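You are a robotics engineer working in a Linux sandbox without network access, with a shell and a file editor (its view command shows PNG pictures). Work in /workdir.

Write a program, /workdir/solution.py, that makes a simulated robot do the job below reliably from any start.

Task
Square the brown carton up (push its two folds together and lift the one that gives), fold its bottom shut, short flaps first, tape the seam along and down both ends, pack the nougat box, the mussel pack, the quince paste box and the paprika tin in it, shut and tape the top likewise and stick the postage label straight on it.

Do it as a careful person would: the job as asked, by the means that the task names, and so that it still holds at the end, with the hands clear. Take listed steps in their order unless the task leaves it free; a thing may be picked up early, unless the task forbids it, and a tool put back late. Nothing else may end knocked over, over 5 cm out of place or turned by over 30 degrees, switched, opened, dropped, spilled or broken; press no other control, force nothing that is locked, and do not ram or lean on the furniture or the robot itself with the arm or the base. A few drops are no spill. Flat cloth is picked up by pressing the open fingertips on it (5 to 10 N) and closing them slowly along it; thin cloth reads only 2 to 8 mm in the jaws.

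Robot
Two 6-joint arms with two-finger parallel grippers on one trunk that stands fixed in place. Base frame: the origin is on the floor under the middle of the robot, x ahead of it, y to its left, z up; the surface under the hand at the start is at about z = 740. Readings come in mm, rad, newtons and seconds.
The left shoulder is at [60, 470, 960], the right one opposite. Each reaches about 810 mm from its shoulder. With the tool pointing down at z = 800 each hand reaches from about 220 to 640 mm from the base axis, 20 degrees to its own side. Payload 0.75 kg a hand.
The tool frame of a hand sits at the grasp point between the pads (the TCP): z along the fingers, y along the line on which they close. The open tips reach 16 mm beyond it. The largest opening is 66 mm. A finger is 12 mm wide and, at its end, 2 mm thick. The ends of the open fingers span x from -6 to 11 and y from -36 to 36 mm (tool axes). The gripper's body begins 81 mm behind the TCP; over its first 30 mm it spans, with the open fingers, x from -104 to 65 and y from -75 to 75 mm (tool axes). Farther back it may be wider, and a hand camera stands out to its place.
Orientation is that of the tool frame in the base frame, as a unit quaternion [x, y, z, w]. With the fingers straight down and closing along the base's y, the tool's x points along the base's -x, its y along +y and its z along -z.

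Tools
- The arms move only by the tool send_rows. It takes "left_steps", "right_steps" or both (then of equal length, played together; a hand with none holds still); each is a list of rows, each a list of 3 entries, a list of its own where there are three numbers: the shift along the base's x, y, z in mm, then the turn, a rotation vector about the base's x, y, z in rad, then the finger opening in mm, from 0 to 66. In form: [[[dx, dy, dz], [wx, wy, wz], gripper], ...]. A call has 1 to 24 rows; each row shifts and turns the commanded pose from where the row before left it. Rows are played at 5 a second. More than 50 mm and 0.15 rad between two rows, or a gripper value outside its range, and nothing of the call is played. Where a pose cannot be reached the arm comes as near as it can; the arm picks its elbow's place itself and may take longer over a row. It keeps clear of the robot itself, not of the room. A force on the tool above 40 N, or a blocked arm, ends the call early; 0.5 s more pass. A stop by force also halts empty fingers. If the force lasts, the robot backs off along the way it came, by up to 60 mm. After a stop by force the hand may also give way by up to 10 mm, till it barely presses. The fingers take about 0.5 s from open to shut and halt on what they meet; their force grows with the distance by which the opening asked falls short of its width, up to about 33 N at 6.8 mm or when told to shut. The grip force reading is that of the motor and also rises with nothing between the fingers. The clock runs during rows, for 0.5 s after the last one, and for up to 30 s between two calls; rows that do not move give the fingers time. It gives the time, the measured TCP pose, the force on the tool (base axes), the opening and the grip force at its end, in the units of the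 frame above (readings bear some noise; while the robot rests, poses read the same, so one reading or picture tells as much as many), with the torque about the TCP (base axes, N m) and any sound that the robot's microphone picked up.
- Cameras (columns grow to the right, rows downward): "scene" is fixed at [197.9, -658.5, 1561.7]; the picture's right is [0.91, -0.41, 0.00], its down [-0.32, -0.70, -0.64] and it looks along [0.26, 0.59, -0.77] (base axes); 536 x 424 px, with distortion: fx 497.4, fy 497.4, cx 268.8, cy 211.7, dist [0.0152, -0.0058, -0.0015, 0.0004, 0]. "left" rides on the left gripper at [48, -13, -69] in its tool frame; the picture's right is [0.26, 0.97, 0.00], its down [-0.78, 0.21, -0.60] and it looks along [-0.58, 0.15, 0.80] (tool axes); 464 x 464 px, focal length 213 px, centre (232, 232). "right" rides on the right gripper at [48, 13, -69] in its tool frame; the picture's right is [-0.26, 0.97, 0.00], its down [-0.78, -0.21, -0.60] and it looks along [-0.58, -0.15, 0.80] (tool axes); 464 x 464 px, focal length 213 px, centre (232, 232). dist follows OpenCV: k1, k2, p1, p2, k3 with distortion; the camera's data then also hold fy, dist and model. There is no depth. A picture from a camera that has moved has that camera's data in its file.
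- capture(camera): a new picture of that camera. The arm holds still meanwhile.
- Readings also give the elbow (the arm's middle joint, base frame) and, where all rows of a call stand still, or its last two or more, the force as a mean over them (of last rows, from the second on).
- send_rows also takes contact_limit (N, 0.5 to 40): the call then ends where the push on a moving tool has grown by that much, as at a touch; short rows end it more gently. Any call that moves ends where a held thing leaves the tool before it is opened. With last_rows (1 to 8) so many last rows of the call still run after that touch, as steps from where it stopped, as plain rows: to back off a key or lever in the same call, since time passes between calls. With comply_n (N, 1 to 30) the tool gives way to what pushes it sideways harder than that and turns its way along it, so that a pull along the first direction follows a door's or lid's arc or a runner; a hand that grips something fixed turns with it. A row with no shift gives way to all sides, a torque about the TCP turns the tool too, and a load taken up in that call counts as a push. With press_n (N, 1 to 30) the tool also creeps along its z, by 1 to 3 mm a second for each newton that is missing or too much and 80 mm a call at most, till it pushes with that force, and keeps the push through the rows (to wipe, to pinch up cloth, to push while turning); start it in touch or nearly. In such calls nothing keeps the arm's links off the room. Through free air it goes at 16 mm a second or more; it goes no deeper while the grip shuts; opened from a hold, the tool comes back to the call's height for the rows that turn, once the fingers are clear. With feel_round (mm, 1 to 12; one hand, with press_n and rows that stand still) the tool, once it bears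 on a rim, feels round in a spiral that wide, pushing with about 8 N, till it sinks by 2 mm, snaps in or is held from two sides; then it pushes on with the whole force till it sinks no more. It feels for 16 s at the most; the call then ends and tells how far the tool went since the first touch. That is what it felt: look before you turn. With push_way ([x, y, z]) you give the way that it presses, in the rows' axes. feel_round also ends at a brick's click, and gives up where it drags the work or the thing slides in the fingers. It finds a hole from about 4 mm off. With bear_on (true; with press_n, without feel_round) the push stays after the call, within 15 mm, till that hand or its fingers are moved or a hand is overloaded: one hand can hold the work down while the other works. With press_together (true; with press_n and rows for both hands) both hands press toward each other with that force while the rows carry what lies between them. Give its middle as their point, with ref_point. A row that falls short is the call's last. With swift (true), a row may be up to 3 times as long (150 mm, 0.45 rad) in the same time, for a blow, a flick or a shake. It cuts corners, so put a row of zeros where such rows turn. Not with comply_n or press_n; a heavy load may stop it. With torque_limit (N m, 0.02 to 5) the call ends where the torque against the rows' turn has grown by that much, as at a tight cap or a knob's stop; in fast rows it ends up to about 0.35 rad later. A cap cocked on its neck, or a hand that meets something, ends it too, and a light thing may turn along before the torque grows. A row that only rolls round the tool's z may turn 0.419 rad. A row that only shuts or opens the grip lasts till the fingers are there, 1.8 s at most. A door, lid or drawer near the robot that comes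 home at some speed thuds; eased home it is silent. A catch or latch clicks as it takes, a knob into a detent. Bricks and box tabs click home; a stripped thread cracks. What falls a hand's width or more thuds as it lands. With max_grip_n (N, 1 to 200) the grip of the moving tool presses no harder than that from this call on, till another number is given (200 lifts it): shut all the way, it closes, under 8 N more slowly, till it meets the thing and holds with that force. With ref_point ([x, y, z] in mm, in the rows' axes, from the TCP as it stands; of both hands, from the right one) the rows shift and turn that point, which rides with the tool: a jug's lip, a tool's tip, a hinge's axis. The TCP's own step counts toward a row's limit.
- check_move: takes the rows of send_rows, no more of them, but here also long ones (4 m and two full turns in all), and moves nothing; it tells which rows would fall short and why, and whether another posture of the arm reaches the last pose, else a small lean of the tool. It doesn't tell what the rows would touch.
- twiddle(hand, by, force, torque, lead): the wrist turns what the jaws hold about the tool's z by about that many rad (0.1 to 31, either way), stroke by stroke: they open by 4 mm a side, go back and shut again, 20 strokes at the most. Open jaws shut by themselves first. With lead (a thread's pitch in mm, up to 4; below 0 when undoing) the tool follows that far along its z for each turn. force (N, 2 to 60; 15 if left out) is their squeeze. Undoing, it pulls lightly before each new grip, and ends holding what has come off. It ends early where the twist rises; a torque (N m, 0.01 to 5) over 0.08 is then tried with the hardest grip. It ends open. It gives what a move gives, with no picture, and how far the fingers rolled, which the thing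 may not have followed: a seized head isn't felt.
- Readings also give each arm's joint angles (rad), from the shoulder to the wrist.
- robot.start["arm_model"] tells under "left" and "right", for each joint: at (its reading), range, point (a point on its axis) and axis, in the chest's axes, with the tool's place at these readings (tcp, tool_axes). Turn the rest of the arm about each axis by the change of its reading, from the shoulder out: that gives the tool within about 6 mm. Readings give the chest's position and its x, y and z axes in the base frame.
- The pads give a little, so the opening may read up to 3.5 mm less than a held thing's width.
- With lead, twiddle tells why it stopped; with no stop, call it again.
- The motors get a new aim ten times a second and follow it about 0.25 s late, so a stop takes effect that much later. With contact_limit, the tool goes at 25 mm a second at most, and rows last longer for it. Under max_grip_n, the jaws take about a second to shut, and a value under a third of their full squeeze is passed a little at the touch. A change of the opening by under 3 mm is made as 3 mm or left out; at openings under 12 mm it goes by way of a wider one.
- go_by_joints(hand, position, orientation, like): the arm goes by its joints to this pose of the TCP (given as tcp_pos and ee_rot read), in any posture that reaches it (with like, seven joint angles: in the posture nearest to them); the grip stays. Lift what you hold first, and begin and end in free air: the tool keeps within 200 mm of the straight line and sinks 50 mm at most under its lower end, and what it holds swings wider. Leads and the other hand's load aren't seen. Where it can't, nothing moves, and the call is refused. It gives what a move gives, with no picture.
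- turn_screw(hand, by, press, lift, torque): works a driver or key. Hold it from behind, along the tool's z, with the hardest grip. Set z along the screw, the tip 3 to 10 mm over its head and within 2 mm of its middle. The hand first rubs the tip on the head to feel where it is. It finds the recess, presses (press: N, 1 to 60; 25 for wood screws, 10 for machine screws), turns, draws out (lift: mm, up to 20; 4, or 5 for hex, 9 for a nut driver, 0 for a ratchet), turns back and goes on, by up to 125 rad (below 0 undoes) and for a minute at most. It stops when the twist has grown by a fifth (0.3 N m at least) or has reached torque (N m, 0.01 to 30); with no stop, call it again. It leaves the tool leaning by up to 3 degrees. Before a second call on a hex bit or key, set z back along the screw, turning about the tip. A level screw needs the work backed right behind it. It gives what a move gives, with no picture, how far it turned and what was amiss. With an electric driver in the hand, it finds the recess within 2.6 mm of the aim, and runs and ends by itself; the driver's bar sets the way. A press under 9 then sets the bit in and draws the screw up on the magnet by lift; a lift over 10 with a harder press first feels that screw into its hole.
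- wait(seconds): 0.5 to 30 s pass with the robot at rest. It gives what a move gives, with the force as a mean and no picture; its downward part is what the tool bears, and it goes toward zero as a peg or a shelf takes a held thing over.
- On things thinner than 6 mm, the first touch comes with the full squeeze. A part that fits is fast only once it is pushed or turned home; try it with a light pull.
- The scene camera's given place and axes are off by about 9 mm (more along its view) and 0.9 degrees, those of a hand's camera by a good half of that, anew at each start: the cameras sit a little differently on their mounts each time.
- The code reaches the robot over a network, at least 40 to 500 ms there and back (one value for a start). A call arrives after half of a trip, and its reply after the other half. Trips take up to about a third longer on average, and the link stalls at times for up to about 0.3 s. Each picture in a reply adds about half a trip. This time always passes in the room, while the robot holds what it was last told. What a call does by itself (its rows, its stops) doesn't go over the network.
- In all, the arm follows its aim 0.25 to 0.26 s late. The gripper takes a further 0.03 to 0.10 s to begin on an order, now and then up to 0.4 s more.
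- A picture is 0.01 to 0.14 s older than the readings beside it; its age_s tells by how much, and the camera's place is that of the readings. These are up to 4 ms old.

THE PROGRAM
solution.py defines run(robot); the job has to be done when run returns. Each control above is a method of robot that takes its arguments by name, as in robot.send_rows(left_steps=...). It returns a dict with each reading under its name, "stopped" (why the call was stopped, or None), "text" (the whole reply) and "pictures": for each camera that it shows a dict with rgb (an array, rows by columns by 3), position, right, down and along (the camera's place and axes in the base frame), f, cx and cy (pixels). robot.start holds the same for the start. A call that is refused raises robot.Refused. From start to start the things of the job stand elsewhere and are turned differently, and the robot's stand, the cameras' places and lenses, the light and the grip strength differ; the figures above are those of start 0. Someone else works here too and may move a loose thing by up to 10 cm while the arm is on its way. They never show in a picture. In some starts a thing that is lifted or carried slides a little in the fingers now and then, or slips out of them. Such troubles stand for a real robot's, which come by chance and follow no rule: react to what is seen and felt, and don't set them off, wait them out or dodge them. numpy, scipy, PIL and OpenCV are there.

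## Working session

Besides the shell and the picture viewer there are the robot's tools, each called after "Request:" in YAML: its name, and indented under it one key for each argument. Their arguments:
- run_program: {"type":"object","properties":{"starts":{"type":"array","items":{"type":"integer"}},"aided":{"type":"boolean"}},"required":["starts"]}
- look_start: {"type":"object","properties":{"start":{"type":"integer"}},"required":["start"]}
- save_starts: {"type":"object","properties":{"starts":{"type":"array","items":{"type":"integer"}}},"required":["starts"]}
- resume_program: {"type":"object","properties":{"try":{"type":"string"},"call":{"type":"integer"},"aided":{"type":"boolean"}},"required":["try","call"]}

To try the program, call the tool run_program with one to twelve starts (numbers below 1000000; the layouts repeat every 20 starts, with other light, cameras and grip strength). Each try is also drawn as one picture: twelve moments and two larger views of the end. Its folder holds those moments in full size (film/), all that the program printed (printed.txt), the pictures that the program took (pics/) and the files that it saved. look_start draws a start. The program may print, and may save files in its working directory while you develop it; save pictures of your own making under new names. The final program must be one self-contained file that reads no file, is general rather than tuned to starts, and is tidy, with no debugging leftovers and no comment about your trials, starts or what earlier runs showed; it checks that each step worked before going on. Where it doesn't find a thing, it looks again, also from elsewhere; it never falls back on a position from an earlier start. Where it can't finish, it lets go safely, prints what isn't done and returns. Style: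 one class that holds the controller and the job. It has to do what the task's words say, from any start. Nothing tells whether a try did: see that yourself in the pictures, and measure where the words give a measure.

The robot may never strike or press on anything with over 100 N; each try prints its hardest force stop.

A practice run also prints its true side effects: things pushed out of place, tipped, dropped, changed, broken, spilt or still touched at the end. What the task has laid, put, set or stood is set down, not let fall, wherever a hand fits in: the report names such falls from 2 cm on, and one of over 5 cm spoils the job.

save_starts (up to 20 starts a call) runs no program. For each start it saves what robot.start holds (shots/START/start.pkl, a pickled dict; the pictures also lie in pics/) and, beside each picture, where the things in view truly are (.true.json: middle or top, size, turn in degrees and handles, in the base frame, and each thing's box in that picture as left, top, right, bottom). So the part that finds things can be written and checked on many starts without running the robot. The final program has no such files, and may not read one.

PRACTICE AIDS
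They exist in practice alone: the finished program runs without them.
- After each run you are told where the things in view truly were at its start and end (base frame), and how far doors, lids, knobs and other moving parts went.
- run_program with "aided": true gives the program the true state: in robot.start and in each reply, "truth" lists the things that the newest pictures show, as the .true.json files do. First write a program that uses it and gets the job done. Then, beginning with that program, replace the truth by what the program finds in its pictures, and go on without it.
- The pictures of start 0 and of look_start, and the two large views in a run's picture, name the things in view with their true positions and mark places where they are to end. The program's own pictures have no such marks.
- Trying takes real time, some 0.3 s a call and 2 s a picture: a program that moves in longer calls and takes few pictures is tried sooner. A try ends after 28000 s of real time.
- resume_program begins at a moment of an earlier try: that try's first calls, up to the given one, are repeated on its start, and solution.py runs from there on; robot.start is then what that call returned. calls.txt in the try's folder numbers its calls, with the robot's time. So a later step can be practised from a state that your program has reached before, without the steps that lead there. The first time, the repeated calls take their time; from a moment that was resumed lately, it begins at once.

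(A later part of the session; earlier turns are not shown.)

```bash
cd /workdir; cat st1.py
```

```text
def square(d):
    d.world6(); k=d.state(); u=unit(k.rot[:,0]*[1,1,0]); d.verbose=False
    for h in SIDE: d.by_joints(h,inverse(h,vec(350,-200*SIDE[h],1000),frame(-Z,x=-X)))
    c0=k.pos*[1,1,0]+753*Z; c1=vec(405,-165,753)
    ps=lambda s,f: c0+(c1-c0)*f+s*(spin(Z,-90-12*f)@X)
    S={}
    for h,s in (('left',-110),('right',70)):
        t,az,ro=grid([5,20,35,45],np.arange(0,360,30),np.arange(0,360,45))
        R=(frame(tilted(t,az),x=-X)@spin(Z,ro))[:,None]; P=np.array([ps(s,0)+50*Z,ps(s,0),ps(s,1)])-R@TIP
        b=S[h]=d.choose(h,P,R,cost=t/20,opening=0,touch=('table','carton'))
        d.travel(h,b.q[0],grip=0)
    d.settle(*SIDE)
    d.together({h:(b.pos[1]-6*Z,b.rot[1]) for h,b in S.items()},5)
    d.together({h:(b.pos[2]-6*Z,b.rot[1]) for h,b in S.items()},8)
    d.together({h:(b.pos[2]+60*Z,b.rot[1]) for h,b in S.items()},4)
    k=d.state(); u=unit(k.rot[:,0]*[1,1,0]); A=(k.pos-u*177.5)*[1,1,0]+740*Z; C=A+355*u
    def side(h,p,t):
        w=u*-SIDE[h]; R=frame(w*np.sin(np.radians(t))-Z*np.cos(np.radians(t)),x=-w); return p-R@vec(-6,0,16),R
    L=lambda p,t=27:side('left',p,t); R=lambda p,t=30:side('right',p,t)
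    for h,(p,r) in (('left',L(A-14*u+45*Z)),('right',R(C+10*u+45*Z))):
        b=d.choose(h,p[None,None],r,least=-50); d.travel(h,b.q[0],grip=66)
    d.settle(*SIDE); d.verbose=True
    d.together({'left':L(A-14*u+0*Z),'right':R(C+10*u+9*Z)},6); d.settle('right',tolerance=.8)
    A=A-12*u; C=C-12*u
    d.glide('right',*R(C-14*u+9*Z),step=5)
    def arc(th,push,move,drop=0,r=145): th=np.radians(th); c=vec(210+r*np.cos(th),r*np.sin(th)); c*=1-push/norm(c); return A+u*(move+c[0])+Z*(c[1]+4-drop)
    d.glide('right',*R(arc(9,20,0)),step=5)
    d.glide('right',*R(arc(14,28,0)),step=4); d.state()
    for th,push,move,tl,tr,drop in ((28,18,0,27,28,0),(42,10,10,32,25,0),(55,6,30,38,22,2),(70,4,55,44,20,12),(85,2,70,50,20,22),(102,0,75,55,20,22)):
        d.together({'left':L(A+u*move+(12*np.sin(np.radians(tl))+2)*Z,tl),'right':R(arc(th,push,move,drop),tr)},5)
    d.state()
    for th,drop in ((85,25),(70,25),(50,20)):
        d.together({'left':L(A+u*72+12*Z,52),'right':R(arc(th,0,75,drop),20)},6); d.state()
    d.together({'left':L(A+u*10+100*Z,45),'right':R(arc(50,-25,75)+60*Z,20)},5); d.state()
    d.ck('open')
def moved(k,R,about_pt,shift=0):
    return changed(k,pos=about_pt+R@(k.pos-about_pt)+shift,rot=R@k.rot)
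def pinch_options(k,end,index,offs,gammas,betas,depth=8):
    f=flap(k,end,index); o,g,b,fl=grid(offs,gammas,betas,[0,180])
    z0=-f.way*np.cos(np.radians(g))[:,None]+f.along*np.sin(np.radians(g))[:,None]
    R=spin(f.along,b)@frame(z0,y=f.out)@spin(Z,fl)
    P=f.hinge+(spin(f.along,b)@(f.way*(FLAP-depth)+f.out*BOARD/2))+o[:,None]*f.along
    return P,R,o,g,b
def stand(d):
    k=d.state(); d.verbose=False
    d.travel('left',inverse('left',vec(380,150,1050),frame(tilted(20,-60),x=-X)))
    f=flap(k,BOTTOM,BACK); u=k.rot[:,0]
    P,R,o,g,b=pinch_options(k,BOTTOM,BACK,[-60,-40,-20,0],[-15,0,15,30,45,60],[0,10,20,30,40])
    # carton path
    target=k.pos*[1,1,0]+vec(0,40,0); target[0]=400
    def at(phi,lift):
        kk=moved(k,spin(-u,phi),k.pos); pts=np.array([flap(kk,TOP,i).hinge+FLAP*flap(kk,TOP,i).way for i in (FRONT,BACK)])
        e=pts[0]; kk.pos=kk.pos+(TABLE+lift-e[2])*Z; return kk,e-kk.pos*0
    kend,_=at(90,0); kend.pos[:2]=target[:2]; fe=flap(kend,TOP,FRONT); edge=fe.hinge+FLAP*fe.way
    path=[]
    for phi in (0,15,30,45,60,70,80,90):
        kk=moved(kend,spin(-u,phi-90),edge); w=max(1-phi/60,0); k0=moved(kend,spin(-u,-90),edge)
        kk.pos=kk.pos+(k.pos-k0.pos)*w+Z*(12 if 0<phi<60 else 0); path.append(kk)
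    p0=f.hinge+f.way*(FLAP-8)+f.out*2+o[:,None]*f.along; PP=[p0-50*R[...,2],p0];RR=[R,R]
    for kk in path:
        T=kk.rot@k.rot.T; ff=flap(kk,BOTTOM,BACK); un=spin(ff.along,-b*min(1,len(PP)/4-.5))
        p=(P-k.pos)@T.T+kk.pos; PP.append(ff.hinge+np.einsum('nij,nj->ni',un,p-ff.hinge)); RR.append(un@T@R)
    PP=np.stack(PP,1);RR=np.stack(RR,1)
    best=d.choose('right',PP,RR,cost=np.abs(b)/20+np.abs(g)/40,opening=45,ignore=('carton',),least=10)
    i=best.index; say('opt',o[i],g[i],b[i],best.room,best.score,best.q[[0,1,-1]])
    d.travel('right',best.q[0],grip=55); d.settle('right'); d.verbose=True
    d.glide('right',best.pos[1],best.rot[1]); d.set_grip('right',0); d.state()
    for j0,j in ((2,4),(5,6),(7,8),(9,9)):
        d.glide('right',best.pos[j0:j+1],best.rot[j0:j+1]); d.state(); say('   want',I(path[j-2].pos),path[j-2].rot[:,1])
    d.ck('stood')
def overbend(d):
    k=d.state(); d.verbose=False
    P,R,o,g,b=pinch_options(k,BOTTOM,FRONT,[-70,-50,-30,-10,10],[0,20,35,50,60],[0],depth=10)
    f0=flap(k,BOTTOM,FRONT); b0=flap(k,BOTTOM,BACK)
    def shear(th):
        kk=changed(k,angle=th); return flap(kk,BOTTOM,FRONT).hinge-f0.hinge, flap(kk,BOTTOM,BACK).hinge-b0.hinge
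    PP=np.stack([P-50*R[...,2],P],1)
    best=d.choose('left',PP,R[:,None],cost=np.abs(g)/40,opening=30,touch=('carton flap 00',),least=3); i=best.index
    say('opt',o[i],g[i],best.room,best.q)
    d.travel('left',best.q[0],grip=30); d.settle('left'); d.verbose=True
    d.glide('left',best.pos[1]); d.set_grip('left',0); d.state()
    G={h:d.goal(h) for h in SIDE}
    def go(t0,t1):
        ths=np.linspace(t0,t1,int(abs(t1-t0)/5)+2)[1:]; S=np.array([shear(t) for t in ths])
        d.follow({h:d.solve(h,G[h][0]+S[:,j],np.broadcast_to(G[h][1],(len(ths),3,3))) for j,h in enumerate(SIDE)})
    go(k.angle,90); d.state(); d.ck('90')
    last=90
    for top in (110,125,135):
        go(last,top); d.state(); go(top,top-35); last=top-35
        d.set_grip('left',40); d.state(tag='free'); d.call('wait',seconds=5); kk=d.state(tag='5s'); d.set_grip('left',0)
    d.ck('bent')
def overbend2(d):
    k=d.state(); f=flap(k,BOTTOM,BACK); d.set_grip('right',14); p,R=d.goal('right'); d.glide('right',p-72*f.along,spin(f.out,50*np.sign(np.cross(f.out,R[:,2])@f.along))@R); d.set_grip('right',0)
    k=d.state(); G=d.goal('right'); u=k.rot[:,0]; say(G)
    def off(th): kk=changed(k,angle=th); return flap(kk,BOTTOM,BACK).hinge-flap(kk,BOTTOM,FRONT).hinge
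    def go(t0,t1):
        ths=np.linspace(t0,t1,int(abs(t1-t0)/5)+2)[1:]; S=np.array([off(t)-off(k.angle) for t in ths])
        q=d.solve('right',G[0]+S,np.broadcast_to(G[1],(len(ths),3,3))); say('room',d.clearance('right',q,ignore=('carton',)).min()); d.follow({'right':q})
    last=k.angle
    for top in (108,120,130):
        go(last,top); d.state(); go(top,top-32); last=top-32
        d.set_grip('left',50); d.state(tag='free'); d.call('wait',seconds=5); kk=d.state(tag='5s'); d.set_grip('left',0)
    d.ck('bent')
def standing(pos,yaw,angle,up=-1,flaps=None):
    u=spin(Z,yaw)@X
    return Record(pos=np.array(pos,float),rot=np.column_stack([u,up*Z,np.cross(u,up*Z)]),angle=angle,flaps=np.zeros((2,4)) if flaps is None else flaps)
def carry(k,G,kk):
    T=kk.rot@k.rot.T; return wall(kk,BACK).middle+T@(G[0]-wall(k,BACK).middle),T@G[1]
def overbend3(d):
    if hasattr(d.robot,'check_move'):
      for h,way in (('left',vec(.5,-.85,0)),('left',vec(.9,-.3,-.3))):
        p,R=d.sent[h]; w0=p-HAND*R[:,2]-shoulder(h); rows=[np.round(unit(way)*572-w0,1)]+[np.round(unit(way)*3,2)]*12
        r=d.robot.check_move(left_steps=[[x.tolist(),[0,0,0],66] for x in rows]); say(r['text'][:400])
    k=d.state(); f=flap(k,BOTTOM,BACK); d.set_grip('right',14); p,R=d.goal('right'); d.glide('right',p-40*f.along,spin(f.out,40*np.sign(np.cross(f.out,R[:,2])@f.along))@R); d.set_grip('right',0)
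    k=d.state(); G=d.goal('right'); d.verbose=False
    T=vec(390,-30,890)
    def at(th,gap=0):
        yaw=-90-np.degrees(np.arctan2(145*np.sin(np.radians(th)),210+145*np.cos(np.radians(th))))
        kk=standing((0,0,k.pos[2]),yaw,th); w=wall(kk,LEFT); c=w.middle+w.along*47+w.out*(BOARD+gap); kk.pos[:2]+=(T-c)[:2]; return kk
    def go(t0,t1,gap=0):
        ths=np.linspace(t0,t1,int(abs(t1-t0)/6)+2); ps=[carry(k,G,at(t,gap*(i==len(ths)-1))) for i,t in enumerate(ths)]
        d.glide('right',np.array([p for p,_ in ps]),np.array([r for _,r in ps]))
    d.travel('left',inverse('left',vec(380,150,1000),frame(tilted(55,-90),x=Z)),grip=0,ignore=('carton',))
    d.glide('right',*carry(k,G,at(40,20))); d.state()
    R=frame(tilted(62,-95),x=Z); d.glide('left',T-R@TIP,R); d.settle('left'); d.verbose=True
    last=40
    for top in (115,128,140,150):
        go(last,top); kk=d.state(); d.rep('left'); go(top,top-58); last=top-58; kk=d.state(tag='free')
        if kk.angle>86: break
    d.ck('bent')
def overbend4(d):
    k=d.state(); G=d.goal('right'); d.verbose=False
    p0,R0=d.goal('left')
    def at(th):
        kk=changed(k,angle=th); kk.pos=kk.pos+(wall(k,BACK).middle-wall(kk,BACK).middle); return kk
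    def back(): d.glide('left',p0+vec(15,45,10))
    back(); d.state(tag='free')
    A0=wall(k,LEFT); A0=A0.middle+72.5*A0.along
    for top in (145,):
        d.glide('left',p0)
        ps=[]
        for th in np.linspace(90,top+8,10):
            yaw=-90-np.degrees(np.arctan2(145*np.sin(np.radians(th)),210+145*np.cos(np.radians(th))))
            kk=standing((0,0,k.pos[2]),yaw+5,th); w=wall(kk,LEFT); kk.pos[:2]+=(A0-w.middle-72.5*w.along)[:2]; ps.append(carry(k,G,kk))
        P,R=np.array([p for p,_ in ps]),np.array([r for _,r in ps])
        d.glide('right',P,R); d.state(); d.rep(*SIDE); d.glide('right',P[::-1],R[::-1]); back(); kk=d.state(tag='free')
    d.ck('bent')
    d.glide('left',p0+vec(15,90,90)); d.glide('right',*carry(kk,d.goal('right'),standing((380,-150,kk.pos[2]),-90,kk.angle))); kk=d.state() if d.now['t']!=d.robot.start['t'] else standing((380,-150,862),-90,90)
    def tip(a,r,i=LEFT): f=flap(kk,BOTTOM,i,a); return f.hinge+r*f.way+(BOARD+3)*f.out
    w=wall(kk,LEFT); last=-15
    R=frame(tilted(38,-90),x=Z); d.travel('left',inverse('left',tip(-15,45)-R@TIP,R),ignore=('carton',))
    for top in (60,90,115):
        d.glide('left',[tip(a,45)-R@TIP for a in np.linspace(last,top,8)]); d.state(); d.rep(*SIDE); last=top-65
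        d.glide('left',[tip(a,45)-R@TIP for a in np.linspace(top,last,6)]); d.state(tag='free'); d.rep(*SIDE)
def tip_pose(point,normal,R,gap=0):
    corners=np.array([(x,y*(gap/2+2),0) for x in (-6,7) for y in (-1,1)])
    return point-R@TIP+normal*np.max(-(normal@R)@corners.T,-1)[...,None]
def fold_plan(d,h,k,end,i,angles,r=50,side=0,tilts=(0,10,20,30,45,55),opening=0):
    f=flap(k,end,i,0); az0=heading(-f.out)
    t,az,ro=grid(tilts,az0+np.array([-60,-30,0,30,60]),np.arange(0,360,45))
    R=frame(tilted(t,az),x=f.out)@spin(Z,ro); P=[]
    for a in angles:
        f=flap(k,end,i,a); P.append(tip_pose(f.hinge+r*f.way+BOARD*f.out+side*f.along,f.out,R))
    P=np.stack(P,1); P=np.concatenate([P[:,:1]+40*Z,P],1)
    b=d.choose(h,P,R[:,None],cost=np.abs(t-25)/20+np.abs(az-az0)/60,opening=opening,ignore=(f'carton flap {end}{i}','arm'),touch=('carton wall',),want=12,least=0)
    say(h,'fold',t[b.index],az[b.index]-az0,ro[b.index],'room %.0f'%b.room); return b
def shorts(d):
    k=d.state(); d.verbose=False; p,R=d.goal('left'); d.glide('left',p+vec(15,90,90))
    yaw=heading(k.rot[:,0]); d.glide('right',*carry(k,d.goal('right'),standing((390,-130,k.pos[2]-2),-100,k.angle)))
    d.set_grip('right',30); p,R=d.goal('right'); d.glide('right',p-60*R[:,2]); k=d.state() if d.now['t']!=d.robot.start['t'] else standing((390,-130,862),-100,62)
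    d.ck('free')
    sq=changed(k,angle=90); d.world.update(carton_boxes(sq)); A=[-45,-20,0,20,40,60,75,90,105]
    B={h:fold_plan(d,h,sq,BOTTOM,i,A) for h,i in (('left',LEFT),('right',RIGHT))}; d.world.update(carton_boxes(k))
    for h in SIDE: d.travel(h,B[h].q[0],grip=0)
    d.verbose=True
    def go(js): d.follow({h:d.line(h,B[h].pos[js],step=12) for h in SIDE}); d.state()
    for js in ([1,2,3],[4],[5],[6],[7,8]): go(js)
    d.ck('shorts')
    for js in ([9],[8,7],[6,5],[4,3]): go(js)
    d.ck('released')
def short1(d):
    d.n=89; k=d.state(); d.verbose=False; p,R=d.goal('left'); d.glide('left',p+vec(15,90,90)); d.sync()
    G=d.pose('right'); kk=standing((390,-130,k.pos[2]-4),-100,k.angle); d.glide('right',*carry(k,G,kk)); d.settle('right')
    k=d.state() if d.now['t']!=d.robot.start['t'] else kk
    d.ck('held')
    sq=changed(k,angle=90); sq.pos=sq.pos+wall(k,BACK).middle-wall(sq,BACK).middle; d.world.update(carton_boxes(sq)); A=[-45,-20,0,15,30,45,60,75,90,105]
    B=fold_plan(d,'left',sq,BOTTOM,LEFT,A,r=55,side=-38); d.world.update(carton_boxes(k))
    d.travel('left',B.q[0],grip=0); d.settle('left')
    d.verbose=True
    def go(js): d.glide('left',B.pos[js],step=12); d.state()
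    for js in ([1,2,3],[4],[5],[6],[7],[8,9]): go(js)
    d.ck('short')
    for js in ([10],[9,8],[7,6],[5,4,3]): go(js)
    d.ck('released')
def pinch_fold(d,h,k,end,i,top=48,deep=(90,),depth=16):
    f=flap(k,end,i,0); axis=np.cross(f.way,-f.out)
    o,g,fl=grid([-20,0,20],[-30,-15,0,15,30],[0,180])
    R0=frame(-f.way*np.cos(np.radians(g))[:,None]+f.along*np.sin(np.radians(g))[:,None],y=f.out)@spin(Z,fl)
    p0=f.way*(FLAP-depth)+f.out*BOARD/2+o[:,None]*f.along
    A=np.arange(0,top+1,12.); P=[f.hinge+p0-45*R0[...,2]]+[f.hinge+p0@spin(axis,a).T for a in A]; R=[R0]+[spin(axis,a)@R0 for a in A]
    b=d.choose(h,np.stack(P,1),np.stack(R,1),cost=np.abs(g)/30+np.abs(o)/30,opening=20,ignore=(f'carton flap {end}{i}',),want=12,least=0)
    say('pinch',o[b.index],g[b.index],fl[b.index],'room %.0f'%b.room); return b,axis
def short2(d):
    d.n=96; k=d.state(); d.verbose=False
    d.travel('left',inverse('left',vec(330,250,1000),frame(tilted(20,-50),x=-X)),ignore=('carton',))
    kk=standing((0,0,k.pos[2]),-153,k.angle); kk.pos[:2]+=(vec(290,-140,0)-wall(kk,RIGHT).middle)[:2]; d.glide('right',*carry(k,d.goal('right'),kk))
    d.set_grip('right',30); p,R=d.goal('right'); d.glide('right',p-70*R[:,2]); k=d.state() if d.now['t']!=d.robot.start['t'] else kk; d.ck('free')
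    d.world.update(carton_boxes(changed(k,angle=k.angle)))
    sq=changed(k,angle=90,rot=spin(k.rot[:,1],90-k.angle)@k.rot); sq.pos=sq.pos+wall(k,RIGHT).middle-wall(sq,RIGHT).middle
    say(wall(k,RIGHT).out,wall(sq,RIGHT).out); d.world.update(carton_boxes(sq))
    b,axis=pinch_fold(d,'right',sq,BOTTOM,RIGHT); d.world.update(carton_boxes(k))
    d.travel('right',b.q[0],grip=30); d.settle('right'); d.verbose=True
    d.glide('right',b.pos[1]); d.set_grip('right',0); d.state(); d.ck('pinched')
    for j in range(2,6): d.glide('right',b.pos[j],b.rot[j]); d.state()
    d.ck('48')
    p,R=d.goal('right'); f=flap(sq,BOTTOM,RIGHT,48); s=np.sign(R[:,1]@f.out)
    for a,lean,gap,r in ((52,40,22,44),(58,25,44,46),(65,5,66,48),(78,-5,66,50),(90,-5,66,50),(105,-5,66,50),(80,-5,66,50),(55,-5,66,50),(20,-5,66,50)):
        f=flap(sq,BOTTOM,RIGHT,a); Rr=spin(axis,lean-48)@R; t=f.hinge+r*f.way+BOARD*f.out+((p-f.hinge)@f.along)*f.along
        d.glide('right',t-Rr@vec(0,s*gap/2,16),Rr,grip=gap,step=8)
        if a>=65 or a==55 or a==20: d.state()
    d.shift('right',vec(0,-40,80)); d.state(); d.ck('one')
def fold(d,h,k,end,i,to=90,top=50,depth=12,stay=False,watch=False):
    a0=k.flaps[end,i]; f=flap(k,end,i); f0=flap(k,end,i,0); axis=np.cross(f.way,-f.out)
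    o,g,fl=grid([-60,-40,-20,0,20,40,60] if i%2==0 else [-20,0,20],[-45,-30,-15,0,15,30,45],[0,180])
    R0=frame(-f.way*np.cos(np.radians(g))[:,None]+f.along*np.sin(np.radians(g))[:,None],y=f.out)@spin(Z,fl)
    p0=f.way*(FLAP-depth)+f.out*BOARD/2+o[:,None]*f.along
    A=np.linspace(0,top-a0,5); P=[f.hinge+p0-40*R0[...,2]]+[f.hinge+p0@spin(axis,a).T for a in A]; R=[R0]+[spin(axis,a)@R0 for a in A]
    ft=flap(k,end,i,top); rt=FLAP-depth-14
    x0=rt*np.sin(np.radians(top)); z0=rt*np.cos(np.radians(top))+2
    tip=P[5]+R[5]@TIP+ft.out*1.5; sg=(R[5][...,1]@ft.out)[:,None]
    for part,gap,back in ((.3,14,6),(.6,30,20),(1,48,38)):
        x=x0+8*part; z1=x/np.tan(np.radians(to))+BOARD; Rr=spin(axis,-back)@R[5]
        P.append(tip-f0.out*(x-x0)+f0.way*(z1-z0)*part-Rr@TIP-sg*Rr[...,1]*gap/2); R.append(Rr)
    b=d.choose(h,np.stack(P,1),np.stack(R,1),cost=np.abs(g)/30+np.abs(o)/40,opening=20,ignore=(f'carton flap {end}{i}',),touch=('carton wall',),want=12,least=-25)
    say('pinch',o[b.index],g[b.index],fl[b.index],'room %.0f'%b.room); d.verbose=False
    d.travel(h,b.q[0],grip=30); d.settle(h); d.verbose=True
    d.glide(h,b.pos[1]); d.set_grip(h,0)
    d.glide(h,b.pos[2:6],b.rot[2:6]); d.state()
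    for j,gap in ((6,14),(7,30),(8,48)):
        d.glide(h,b.pos[j],b.rot[j],grip=gap,step=5)
        if watch or j==8: d.state()
    if stay: return b
    d.shift(h,60*Z-8*f0.out,step=8); d.verbose=False; d.shift(h,50*Z); return d.state(tag='free')
def short3(d):
    k=d.state(); k=fold(d,'right',k,BOTTOM,RIGHT,to=100,watch=True); d.ck('one')
def st(d,guess=None,**kw):
    k=d.state(**kw)
    if d.now['t']==d.robot.start['t'] and guess is not None: d.k=k=guess; d.world.update(carton_boxes(k))
    return k
def move_by_flap(d,k,xy,yaw,end=BOTTOM,i=BACK):
    P,R,o,g,b=pinch_options(k,end,i,[-40,-20,0,20,40],[-45,-30,-15,0,15,30,45],[0],depth=12)
    kk=moved(k,spin(Z,wrap(yaw-heading(k.rot[:,0]),360)),k.pos,vec(*xy,k.pos[2])-k.pos); T=kk.rot@k.rot.T; P1=(P-k.pos)@T.T+kk.pos; R1=T@R
    d.verbose=False
    b=d.choose('right',np.stack([P-40*R[...,2],P,P1,P1-40*R1[...,2]],1),np.stack([R,R,R1,R1],1),cost=np.abs(g)/30+np.abs(o)/30,opening=30,ignore=('carton',))
    d.travel('right',b.q[0],grip=30); d.settle('right'); d.glide('right',b.pos[1]); d.set_grip('right',0)
    d.glide('right',[b.pos[1]+6*Z,b.pos[2]+6*Z,b.pos[2]],b.rot[[1,2,2]]); d.set_grip('right',30); d.glide('right',b.pos[3]); return st(d,kk)
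def short3(d):
    k=d.state(); k=move_by_flap(d,k,(380,-150),180); d.ck('placed'); k=fold(d,'right',k,BOTTOM,RIGHT,to=100,watch=True); d.ck('one')
    k=fold(d,'right',k,BOTTOM,LEFT,to=120,watch=True); d.ck('two')
def sweep_plan(d,h,k,end,i,to=100,a0=None,s=22,sides=(-15,0,15),least=-8):
    a0=k.flaps[end,i] if a0 is None else a0; f0=flap(k,end,i,0); axis=np.cross(f0.way,-f0.out)
    o,g,ro,t=grid(sides,[-30,-15,0,15,30],[0,90,180,270],[42])
    base=frame(-f0.way*np.cos(np.radians(g))[:,None]+f0.along*np.sin(np.radians(g))[:,None],y=f0.out)@spin(Z,ro)
    P,R=[],[]
    half=np.where(ro%180==0,2+s*.37,7+s*.42)[:,None]; tiph=np.where(ro%180==0,2,7)[:,None]
    for a,dz,do in ((a0,45,6),(a0,10,6),(max(a0+10,12),-8,0),(max(a0+20,30),-8,0),(48,-6,0),(60,-4,0)):
        f=flap(k,end,i,a); Rr=spin(axis,t)@base; n=spin(axis,t)@f0.out
        E=f.hinge+FLAP*f.way+BOARD*f.out+o[:,None]*f.along+dz*f0.way+do*f0.out
        P.append(E+n*half-Rr[...,2]*(16-s)); R.append(Rr)
    for a,tt in ((70,30),(80,15),(90,5),(to,0)):
        f=flap(k,end,i,a); Rr=spin(axis,tt)@base
        E=f.hinge+(FLAP-s)*f.way+BOARD*f.out+o[:,None]*f.along-3*f0.way
        P.append(E+(spin(axis,tt)@f0.out)*tiph-Rr[...,2]*16); R.append(Rr)
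    P.append(flap(k,end,i,75).hinge+50*-f0.out+o[:,None]*f0.along+f0.way*40-Rr[...,2]*16);R.append(Rr)
    P.append(P[-1]+50*f0.way);R.append(Rr)
    b=d.choose(h,np.stack(P,1),np.stack(R,1),cost=np.abs(g)/20+np.abs(o)/30,opening=0,ignore=(f'carton flap {end}{i}',),touch=('carton wall',),want=12,least=least)
    say('sweep',o[b.index],g[b.index],ro[b.index],'room %.0f'%b.room); return b
def sweep(d,h,k,end,i,to=100,watch=True,**kw):
    b=sweep_plan(d,h,k,end,i,to,**kw); d.verbose=False
    d.travel(h,b.q[0],grip=0); d.glide(h,b.pos[1]); d.settle(h); d.verbose=True
    for js in ([2],[3],[4,5],[6,7],[8,9]):
        d.glide(h,b.pos[js],b.rot[js],step=8)
        if watch: d.state()
    d.verbose=False; d.glide(h,b.pos[10:],b.rot[10:],step=12); return d.state(tag='free')
def short4(d):
    k=d.state(); k=sweep(d,'right',k,BOTTOM,RIGHT,to=100); d.ck('one')
    k=sweep(d,'right',k,BOTTOM,LEFT,to=125); d.ck('two')
def long1(d):
    k=d.state(); k=sweep(d,'right',k,BOTTOM,FRONT,to=94,least=-15); d.ck('three')
def sweep_plan(d,h,k,end,i,to=100,a0=None,s=22,sides=(-15,0,15),least=-8):
    sg=np.sign(to); a0=sg*(k.flaps[end,i] if a0 is None else a0); to=abs(to)
    def fl(a): f=flap(k,end,i,sg*a); f.face=f.hinge+BOARD*f.out*(sg>0); f.out=f.out*sg; return f
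    f0=fl(0); axis=np.cross(f0.way,-f0.out)
    o,g,ro,t=grid(sides,[-30,-15,0,15,30],[0,90,180,270],[42])
    base=frame(-f0.way*np.cos(np.radians(g))[:,None]+f0.along*np.sin(np.radians(g))[:,None],y=f0.out)@spin(Z,ro)
    P,R=[],[]
    half=np.where(ro%180==0,2+s*.37,7+s*.42)[:,None]; tiph=np.where(ro%180==0,2,7)[:,None]
    for a,dz,do in ((a0,45,6),(a0,10,6),(max(a0+10,12),-8,0),(max(a0+20,30),-8,0),(max(a0+25,48),-6,0),(max(a0+25,60),-4,0)):
        f=fl(a); Rr=spin(axis,t)@base; n=spin(axis,t)@f0.out
        E=f.face+FLAP*f.way+o[:,None]*f.along+dz*f0.way+do*f0.out
        P.append(E+n*half-Rr[...,2]*(16-s)); R.append(Rr)
    for a,tt in ((75,30),(90,15),((90+to)/2,5),(to,0)):
        f=fl(a); Rr=spin(axis,tt)@base
        E=f.face+(FLAP-s)*f.way+o[:,None]*f.along-3*f0.way
        P.append(E+(spin(axis,tt)@f0.out)*tiph*(a<120)-Rr[...,2]*16); R.append(Rr)
    P.append(f0.hinge+50*-f0.out+o[:,None]*f0.along+f0.way*40-Rr[...,2]*16);R.append(Rr)
    P.append(P[-1]+50*f0.way);R.append(Rr)
    b=d.choose(h,np.stack(P,1),np.stack(R,1),cost=np.abs(g)/20+np.abs(o)/30,opening=0,ignore=(f'carton flap {end}{i}',),touch=('carton wall',),want=12,least=least)
    say('sweep',o[b.index],g[b.index],ro[b.index],'room %.0f'%b.room); return b
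def hold(d,k,end,tilt=58,inside=72,roll=1):
    f=flap(k,end,BACK,0); z=-f.way*np.cos(np.radians(tilt))-f.out*np.sin(np.radians(tilt)); R=frame(z,x=-roll*f.way)
    tip=f.hinge-inside*f.out; p=tip_pose(tip,f.way,R,66)
    b=d.choose('right',np.array([[p+100*f.way,p]]),R,ignore=('carton',)); say(b.q,b.room)
    d.verbose=False; d.travel('right',b.q[0],grip=66); d.glide('right',p+60*f.way); d.settle('right'); d.verbose=True
    for dz in (40,20,0,-10): d.glide('right',p+dz*f.way,step=8); d.state('scene','right')
def long2(d):
    k=d.state(); k=sweep(d,'right',k,BOTTOM,RIGHT,to=150,watch=False,least=-20); k=sweep(d,'right',k,BOTTOM,BACK,to=-125,least=-15); d.ck('out')
    hold(d,k,BOTTOM); d.ck('hold')
def crease(d,h,k,end,i,deep=42):
    f0=flap(k,end,i,0); axis=np.cross(f0.way,-f0.out)
    o,t,ro=grid([-15,0,15],[0,-10],[0,180]); R=spin(axis,t)@frame(-f0.way,y=f0.out)@spin(Z,ro); sg=(R[...,1]@f0.out)[:,None]
    P=[]
    for x,z,gap in ((52,70,66),(52,25,66),(54,0,66),(52,-25,66),(46,-deep,58),(30,-deep,40),(10,-deep,14)):
        P.append(f0.hinge+o[:,None]*f0.along-x*f0.out+z*f0.way-R@TIP+sg*R[...,1]*gap/2)
    b=d.choose(h,np.stack(P,1),R[:,None],cost=np.abs(o)/30+np.abs(t)/20,opening=40,ignore=(f'carton flap {end}{i}','carton wall'),want=12,least=-10)
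    say('crease',o[b.index],t[b.index],ro[b.index],'room %.0f'%b.room); d.verbose=False
    d.travel(h,b.q[0],grip=66); d.glide(h,b.pos[1]); d.settle(h); d.verbose=True
    d.glide(h,b.pos[2:4],step=10); d.state()
    for j,gap in ((4,58),(5,40),(6,14)): d.glide(h,b.pos[j],grip=gap,step=5); say(d.now[h+'_grasp_force']); d.state()
    d.call('wait',seconds=3); d.verbose=False; d.glide(h,b.pos[3],grip=66,step=10); d.glide(h,b.pos[0]); return d.state(tag='free')
def long3(d):
    k=d.state(); k=crease(d,'right',k,BOTTOM,LEFT); d.call('wait',seconds=10); k=d.state(); d.ck('creased')
def long4(d):
    k=d.state(); h='right'; end,i=BOTTOM,RIGHT
    f0=flap(k,end,i,0); axis=np.cross(f0.way,-f0.out)
    o,t,ro=grid([-15,0,15],[0,-10],[0,180]); R=spin(axis,t)@frame(-f0.way,y=f0.out)@spin(Z,ro); sg=(R[...,1]@f0.out)[:,None]
    at=lambda x,z,gap: f0.hinge+o[:,None]*f0.along-x*f0.out+z*f0.way-R@TIP+sg*R[...,1]*gap/2
    b=d.choose(h,np.stack([at(45,70,66),at(52,0,66),at(40,-42,50)],1),R[:,None],cost=np.abs(o)/30+np.abs(t)/20,opening=40,ignore=(f'carton flap {end}{i}','carton wall'),want=12,least=-10); j=b.index
    d.verbose=False; d.travel(h,b.q[0],grip=66); d.settle(h); d.glide(h,[at(45,30,66)[j],at(52,15,66)[j]],step=8)
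    for x,z,gap,hold in ((52,-10,66,0),(52,-10,66,30),(52,-30,66,0),(52,-30,66,30),(44,-42,56,0),(44,-42,56,10)):
        d.glide(h,at(x,z,gap)[j],step=12,grip=gap)
        if hold: d.call('wait',seconds=hold)
        d.state(tag=f'hold {hold}'); d.glide(h,at(52,45,66)[j],grip=66); k=d.state(tag='free')
        if k.flaps[end,i]>80: break
    d.glide(h,at(52,90,66)[j]); d.ck('creased')
def long1(d):
    k=d.state(); d.sync(); k=sweep(d,'right',k,BOTTOM,FRONT,to=100,least=-15); d.ck('three')
def crease(d,h,k,end,i,to=152,s=22,r=46,watch=False):
    a0=k.flaps[end,i]; f0=flap(k,end,i,0); axis=np.cross(f0.way,-f0.out)
    o,g,g2,ro=grid([-15,0,15],[-20,0,20],[-30,-15,0,15,30],[0,180])
    base=lambda g:frame(-f0.way*np.cos(np.radians(g))[:,None]+f0.along*np.sin(np.radians(g))[:,None],y=f0.out)@spin(Z,ro)
    P,R,G=[],[],[]
    def add(point,t,gap,lean,back=0):
        Rr=spin(axis,t)@base(lean); n=spin(axis,t)@f0.out
        P.append(point+o[:,None]*f0.along+n*(gap/2+back*.37+2*(back>0))-Rr[...,2]*(16-back)); R.append(Rr); G.append(gap)
    for a,dz,do in ((a0,45,6),(a0,10,6),(max(a0+10,12),-8,0),(max(a0+20,30),-8,0),(max(a0+25,48),-6,0),(max(a0+25,60),-4,0)):
        f=flap(k,end,i,a); add(f.hinge+BOARD*f.out+FLAP*f.way+dz*f0.way+do*f0.out,42,66,g,s)
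    for a,t,w,clear in ((75,28,0,30),(90,10,.3,30),(105,-8,.7,30),(122,-20,1,12),(137,-25,1,3),(to,-25,1,0)):
        f=flap(k,end,i,a); p=f.hinge+BOARD*f.out+(r+4*(a<100))*f.way
        add(p-3*f0.way*(a<110),t,min(66,((f0.hinge-p)@f0.out+BOARD+clear)/np.cos(np.radians(t))),g+(g2-g)*w)
    add(f0.hinge-40*f0.out-5*f0.way,-15,66,g2); add(f0.hinge-40*f0.out+25*f0.way,-8,66,g2); add(f0.hinge-40*f0.out+85*f0.way,-8,66,g2)
    b=d.choose(h,np.stack(P,1),np.stack(R,1),cost=np.abs(g)/20+np.abs(g2)/20+np.abs(o)/30,opening=55,ignore=(f'carton flap {end}{i}',),touch=('carton wall',),want=14,least=-5)
    say('crease',o[b.index],g[b.index],g2[b.index],ro[b.index],'room %.0f'%b.room,I(G)); d.verbose=False
    d.travel(h,b.q[0],grip=66); d.glide(h,b.pos[1]); d.settle(h)
    d.glide(h,b.pos[2:9],b.rot[2:9],step=8)
    if watch: d.state()
    for j in (9,10,11): d.glide(h,b.pos[j],b.rot[j],grip=G[j],step=8)
    d.rep(h); d.call('wait',seconds=3); d.state()
    d.glide(h,b.pos[12],b.rot[12],grip=66,step=10); d.glide(h,b.pos[13:],b.rot[13:]); return d.state(tag='free')
def long5(d):
    k=d.state(); k=crease(d,'right',k,BOTTOM,RIGHT,watch=True); k=crease(d,'right',k,BOTTOM,LEFT,watch=True); d.ck('creased')
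    k=sweep(d,'right',k,BOTTOM,FRONT,to=115,least=-15); d.ck('three')
    k=sweep(d,'right',k,BOTTOM,BACK,to=115,least=-15); d.ck('four')
def tool_options(tilts,azimuths,rolls=(0,180)):
    t,az,ro=grid(tilts,azimuths,rolls); return frame(tilted(t,az),x=-Z)@spin(Z,ro),t,az,ro
def top_frame(k,end):
    up=k.rot[:,1]*(2*end-1); s=k.rot[:,0]*np.sign(k.rot[0,0]); v=np.cross(up,s)
    return k.pos+up*(HINGE[0]+BOARD),s,v,up
def long_flaps(d,k,end,r=52):
    top,s,v,up=top_frame(k,end); side={'left':FRONT,'right':BACK} if wall(k,FRONT).out@v>0 else {'left':BACK,'right':FRONT}; B={}
    for h,tilts,az in (('left',[45,52,60],heading(-v)+np.array([0,15,30])),('right',[35,45],heading(v)+np.array([-30,-15,0]))):
        R,t,a,ro=tool_options(tilts,az); P=[]
        for b in (-25,-25,0,15,30,45,60,75,90):
            f=flap(k,end,side[h],b); P.append(tip_pose(f.hinge+r*f.way+BOARD*f.out-4*up*(b==90),f.out,R))
        P[0]=P[0]+50*up
        if h=='left':
            for dz in (15,-10): P.append(tip_pose(top-50*s-18*v+dz*up,up,R))
        B[h]=d.choose(h,np.stack(P,1),R[:,None],cost=np.abs(t-(60 if h=='left' else 40))/10+np.abs(a-heading(v*SIDE[h]))/40,opening=0,ignore=(f'carton flap {end}','arm'),touch=('carton wall',),want=12,least=0)
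        say(h,t[B[h].index],a[B[h].index],ro[B[h].index])
    d.verbose=False
    for h in ('right','left'): d.travel(h,B[h].q[0],grip=0)
    go=lambda js,step=10:d.follow({h:d.line(h,B[h].pos[js],step=step) for h in SIDE})
    go([1],25); d.settle(*SIDE); d.verbose=True
    for js in ([2,3,4],[5,6],[7,8]): go(js); d.state()
    d.glide('left',[B['left'].pos[8]+15*up,B['left'].pos[9],B['left'].pos[10]],step=12); d.state()
    d.shift('right',90*up-40*v); d.rep('left'); return d.state('scene','right')
GRIP=vec(-52,-18,-9); GRIP_ROT=frame(tilted(45,0),x=X); ROLLER=vec(141.5,-50.5,0)
def take_gun(d,G=vec(459,-477,777),Rg=np.eye(3)):
    off=vec(0,2,-2,4,-4,6,-6); R=(spin(Z,off)@Rg@GRIP_ROT)[:,None]; P=G+Rg@GRIP; d.verbose=False
    b=d.choose('right',np.array([[P+vec(-20,0,100),P+vec(-20,0,40),P,P+120*Z]]),R,cost=np.abs(off)/2,opening=66,touch=('gun','red'),least=-20); say('gun yaw',off[b.index])
    d.travel('right',b.q[0],grip=60); d.glide('right',b.pos[1]); d.settle('right'); d.glide('right',b.pos[2],step=10); d.settle('right'); d.set_grip('right',0,rows=4)
    for n in list(d.world):
        if n in('gun roll','gun handle','gun head'): d.world.pop(n)
    d.load['right']=np.vstack([fill(x,20) for x in gun_boxes(-GRIP@GRIP_ROT,GRIP_ROT.T).values()])
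    d.verbose=True; d.glide('right',b.pos[3],step=15)
def gun_pose(roller,lean,s,up):
    Rg=spin(np.cross(s,up),np.asarray(lean,float))@np.column_stack([-up,s,np.cross(-up,s)])
    return roller+Rg@(GRIP-ROLLER),Rg@GRIP_ROT
def tape_path(k,end,down=55,wall_push=4,top_push=7,lean=58):
    top,s,v,up=top_frame(k,end); E=LENGTH/2+BOARD; rw,rt=12-wall_push,12-top_push
    W=[(E+22,25,4),(E+26,-down,0),(E+rw,-down,0),(E+rw,0,0),(E+rw*.7,rt*.7,3),(E,rt,6),(0,rt,25),(-E,rt,lean),(-E-rw*.7,rt*.7,lean),(-E-rw,0,lean),(-E-rw,-down,lean)]
    return [gun_pose(top+a*s+z*up,l,s,up) for a,z,l in W],W
def long6(d):
    k=d.state(); k=long_flaps(d,k,BOTTOM); d.ck('shut')
    take_gun(d); d.ck('gun')
```

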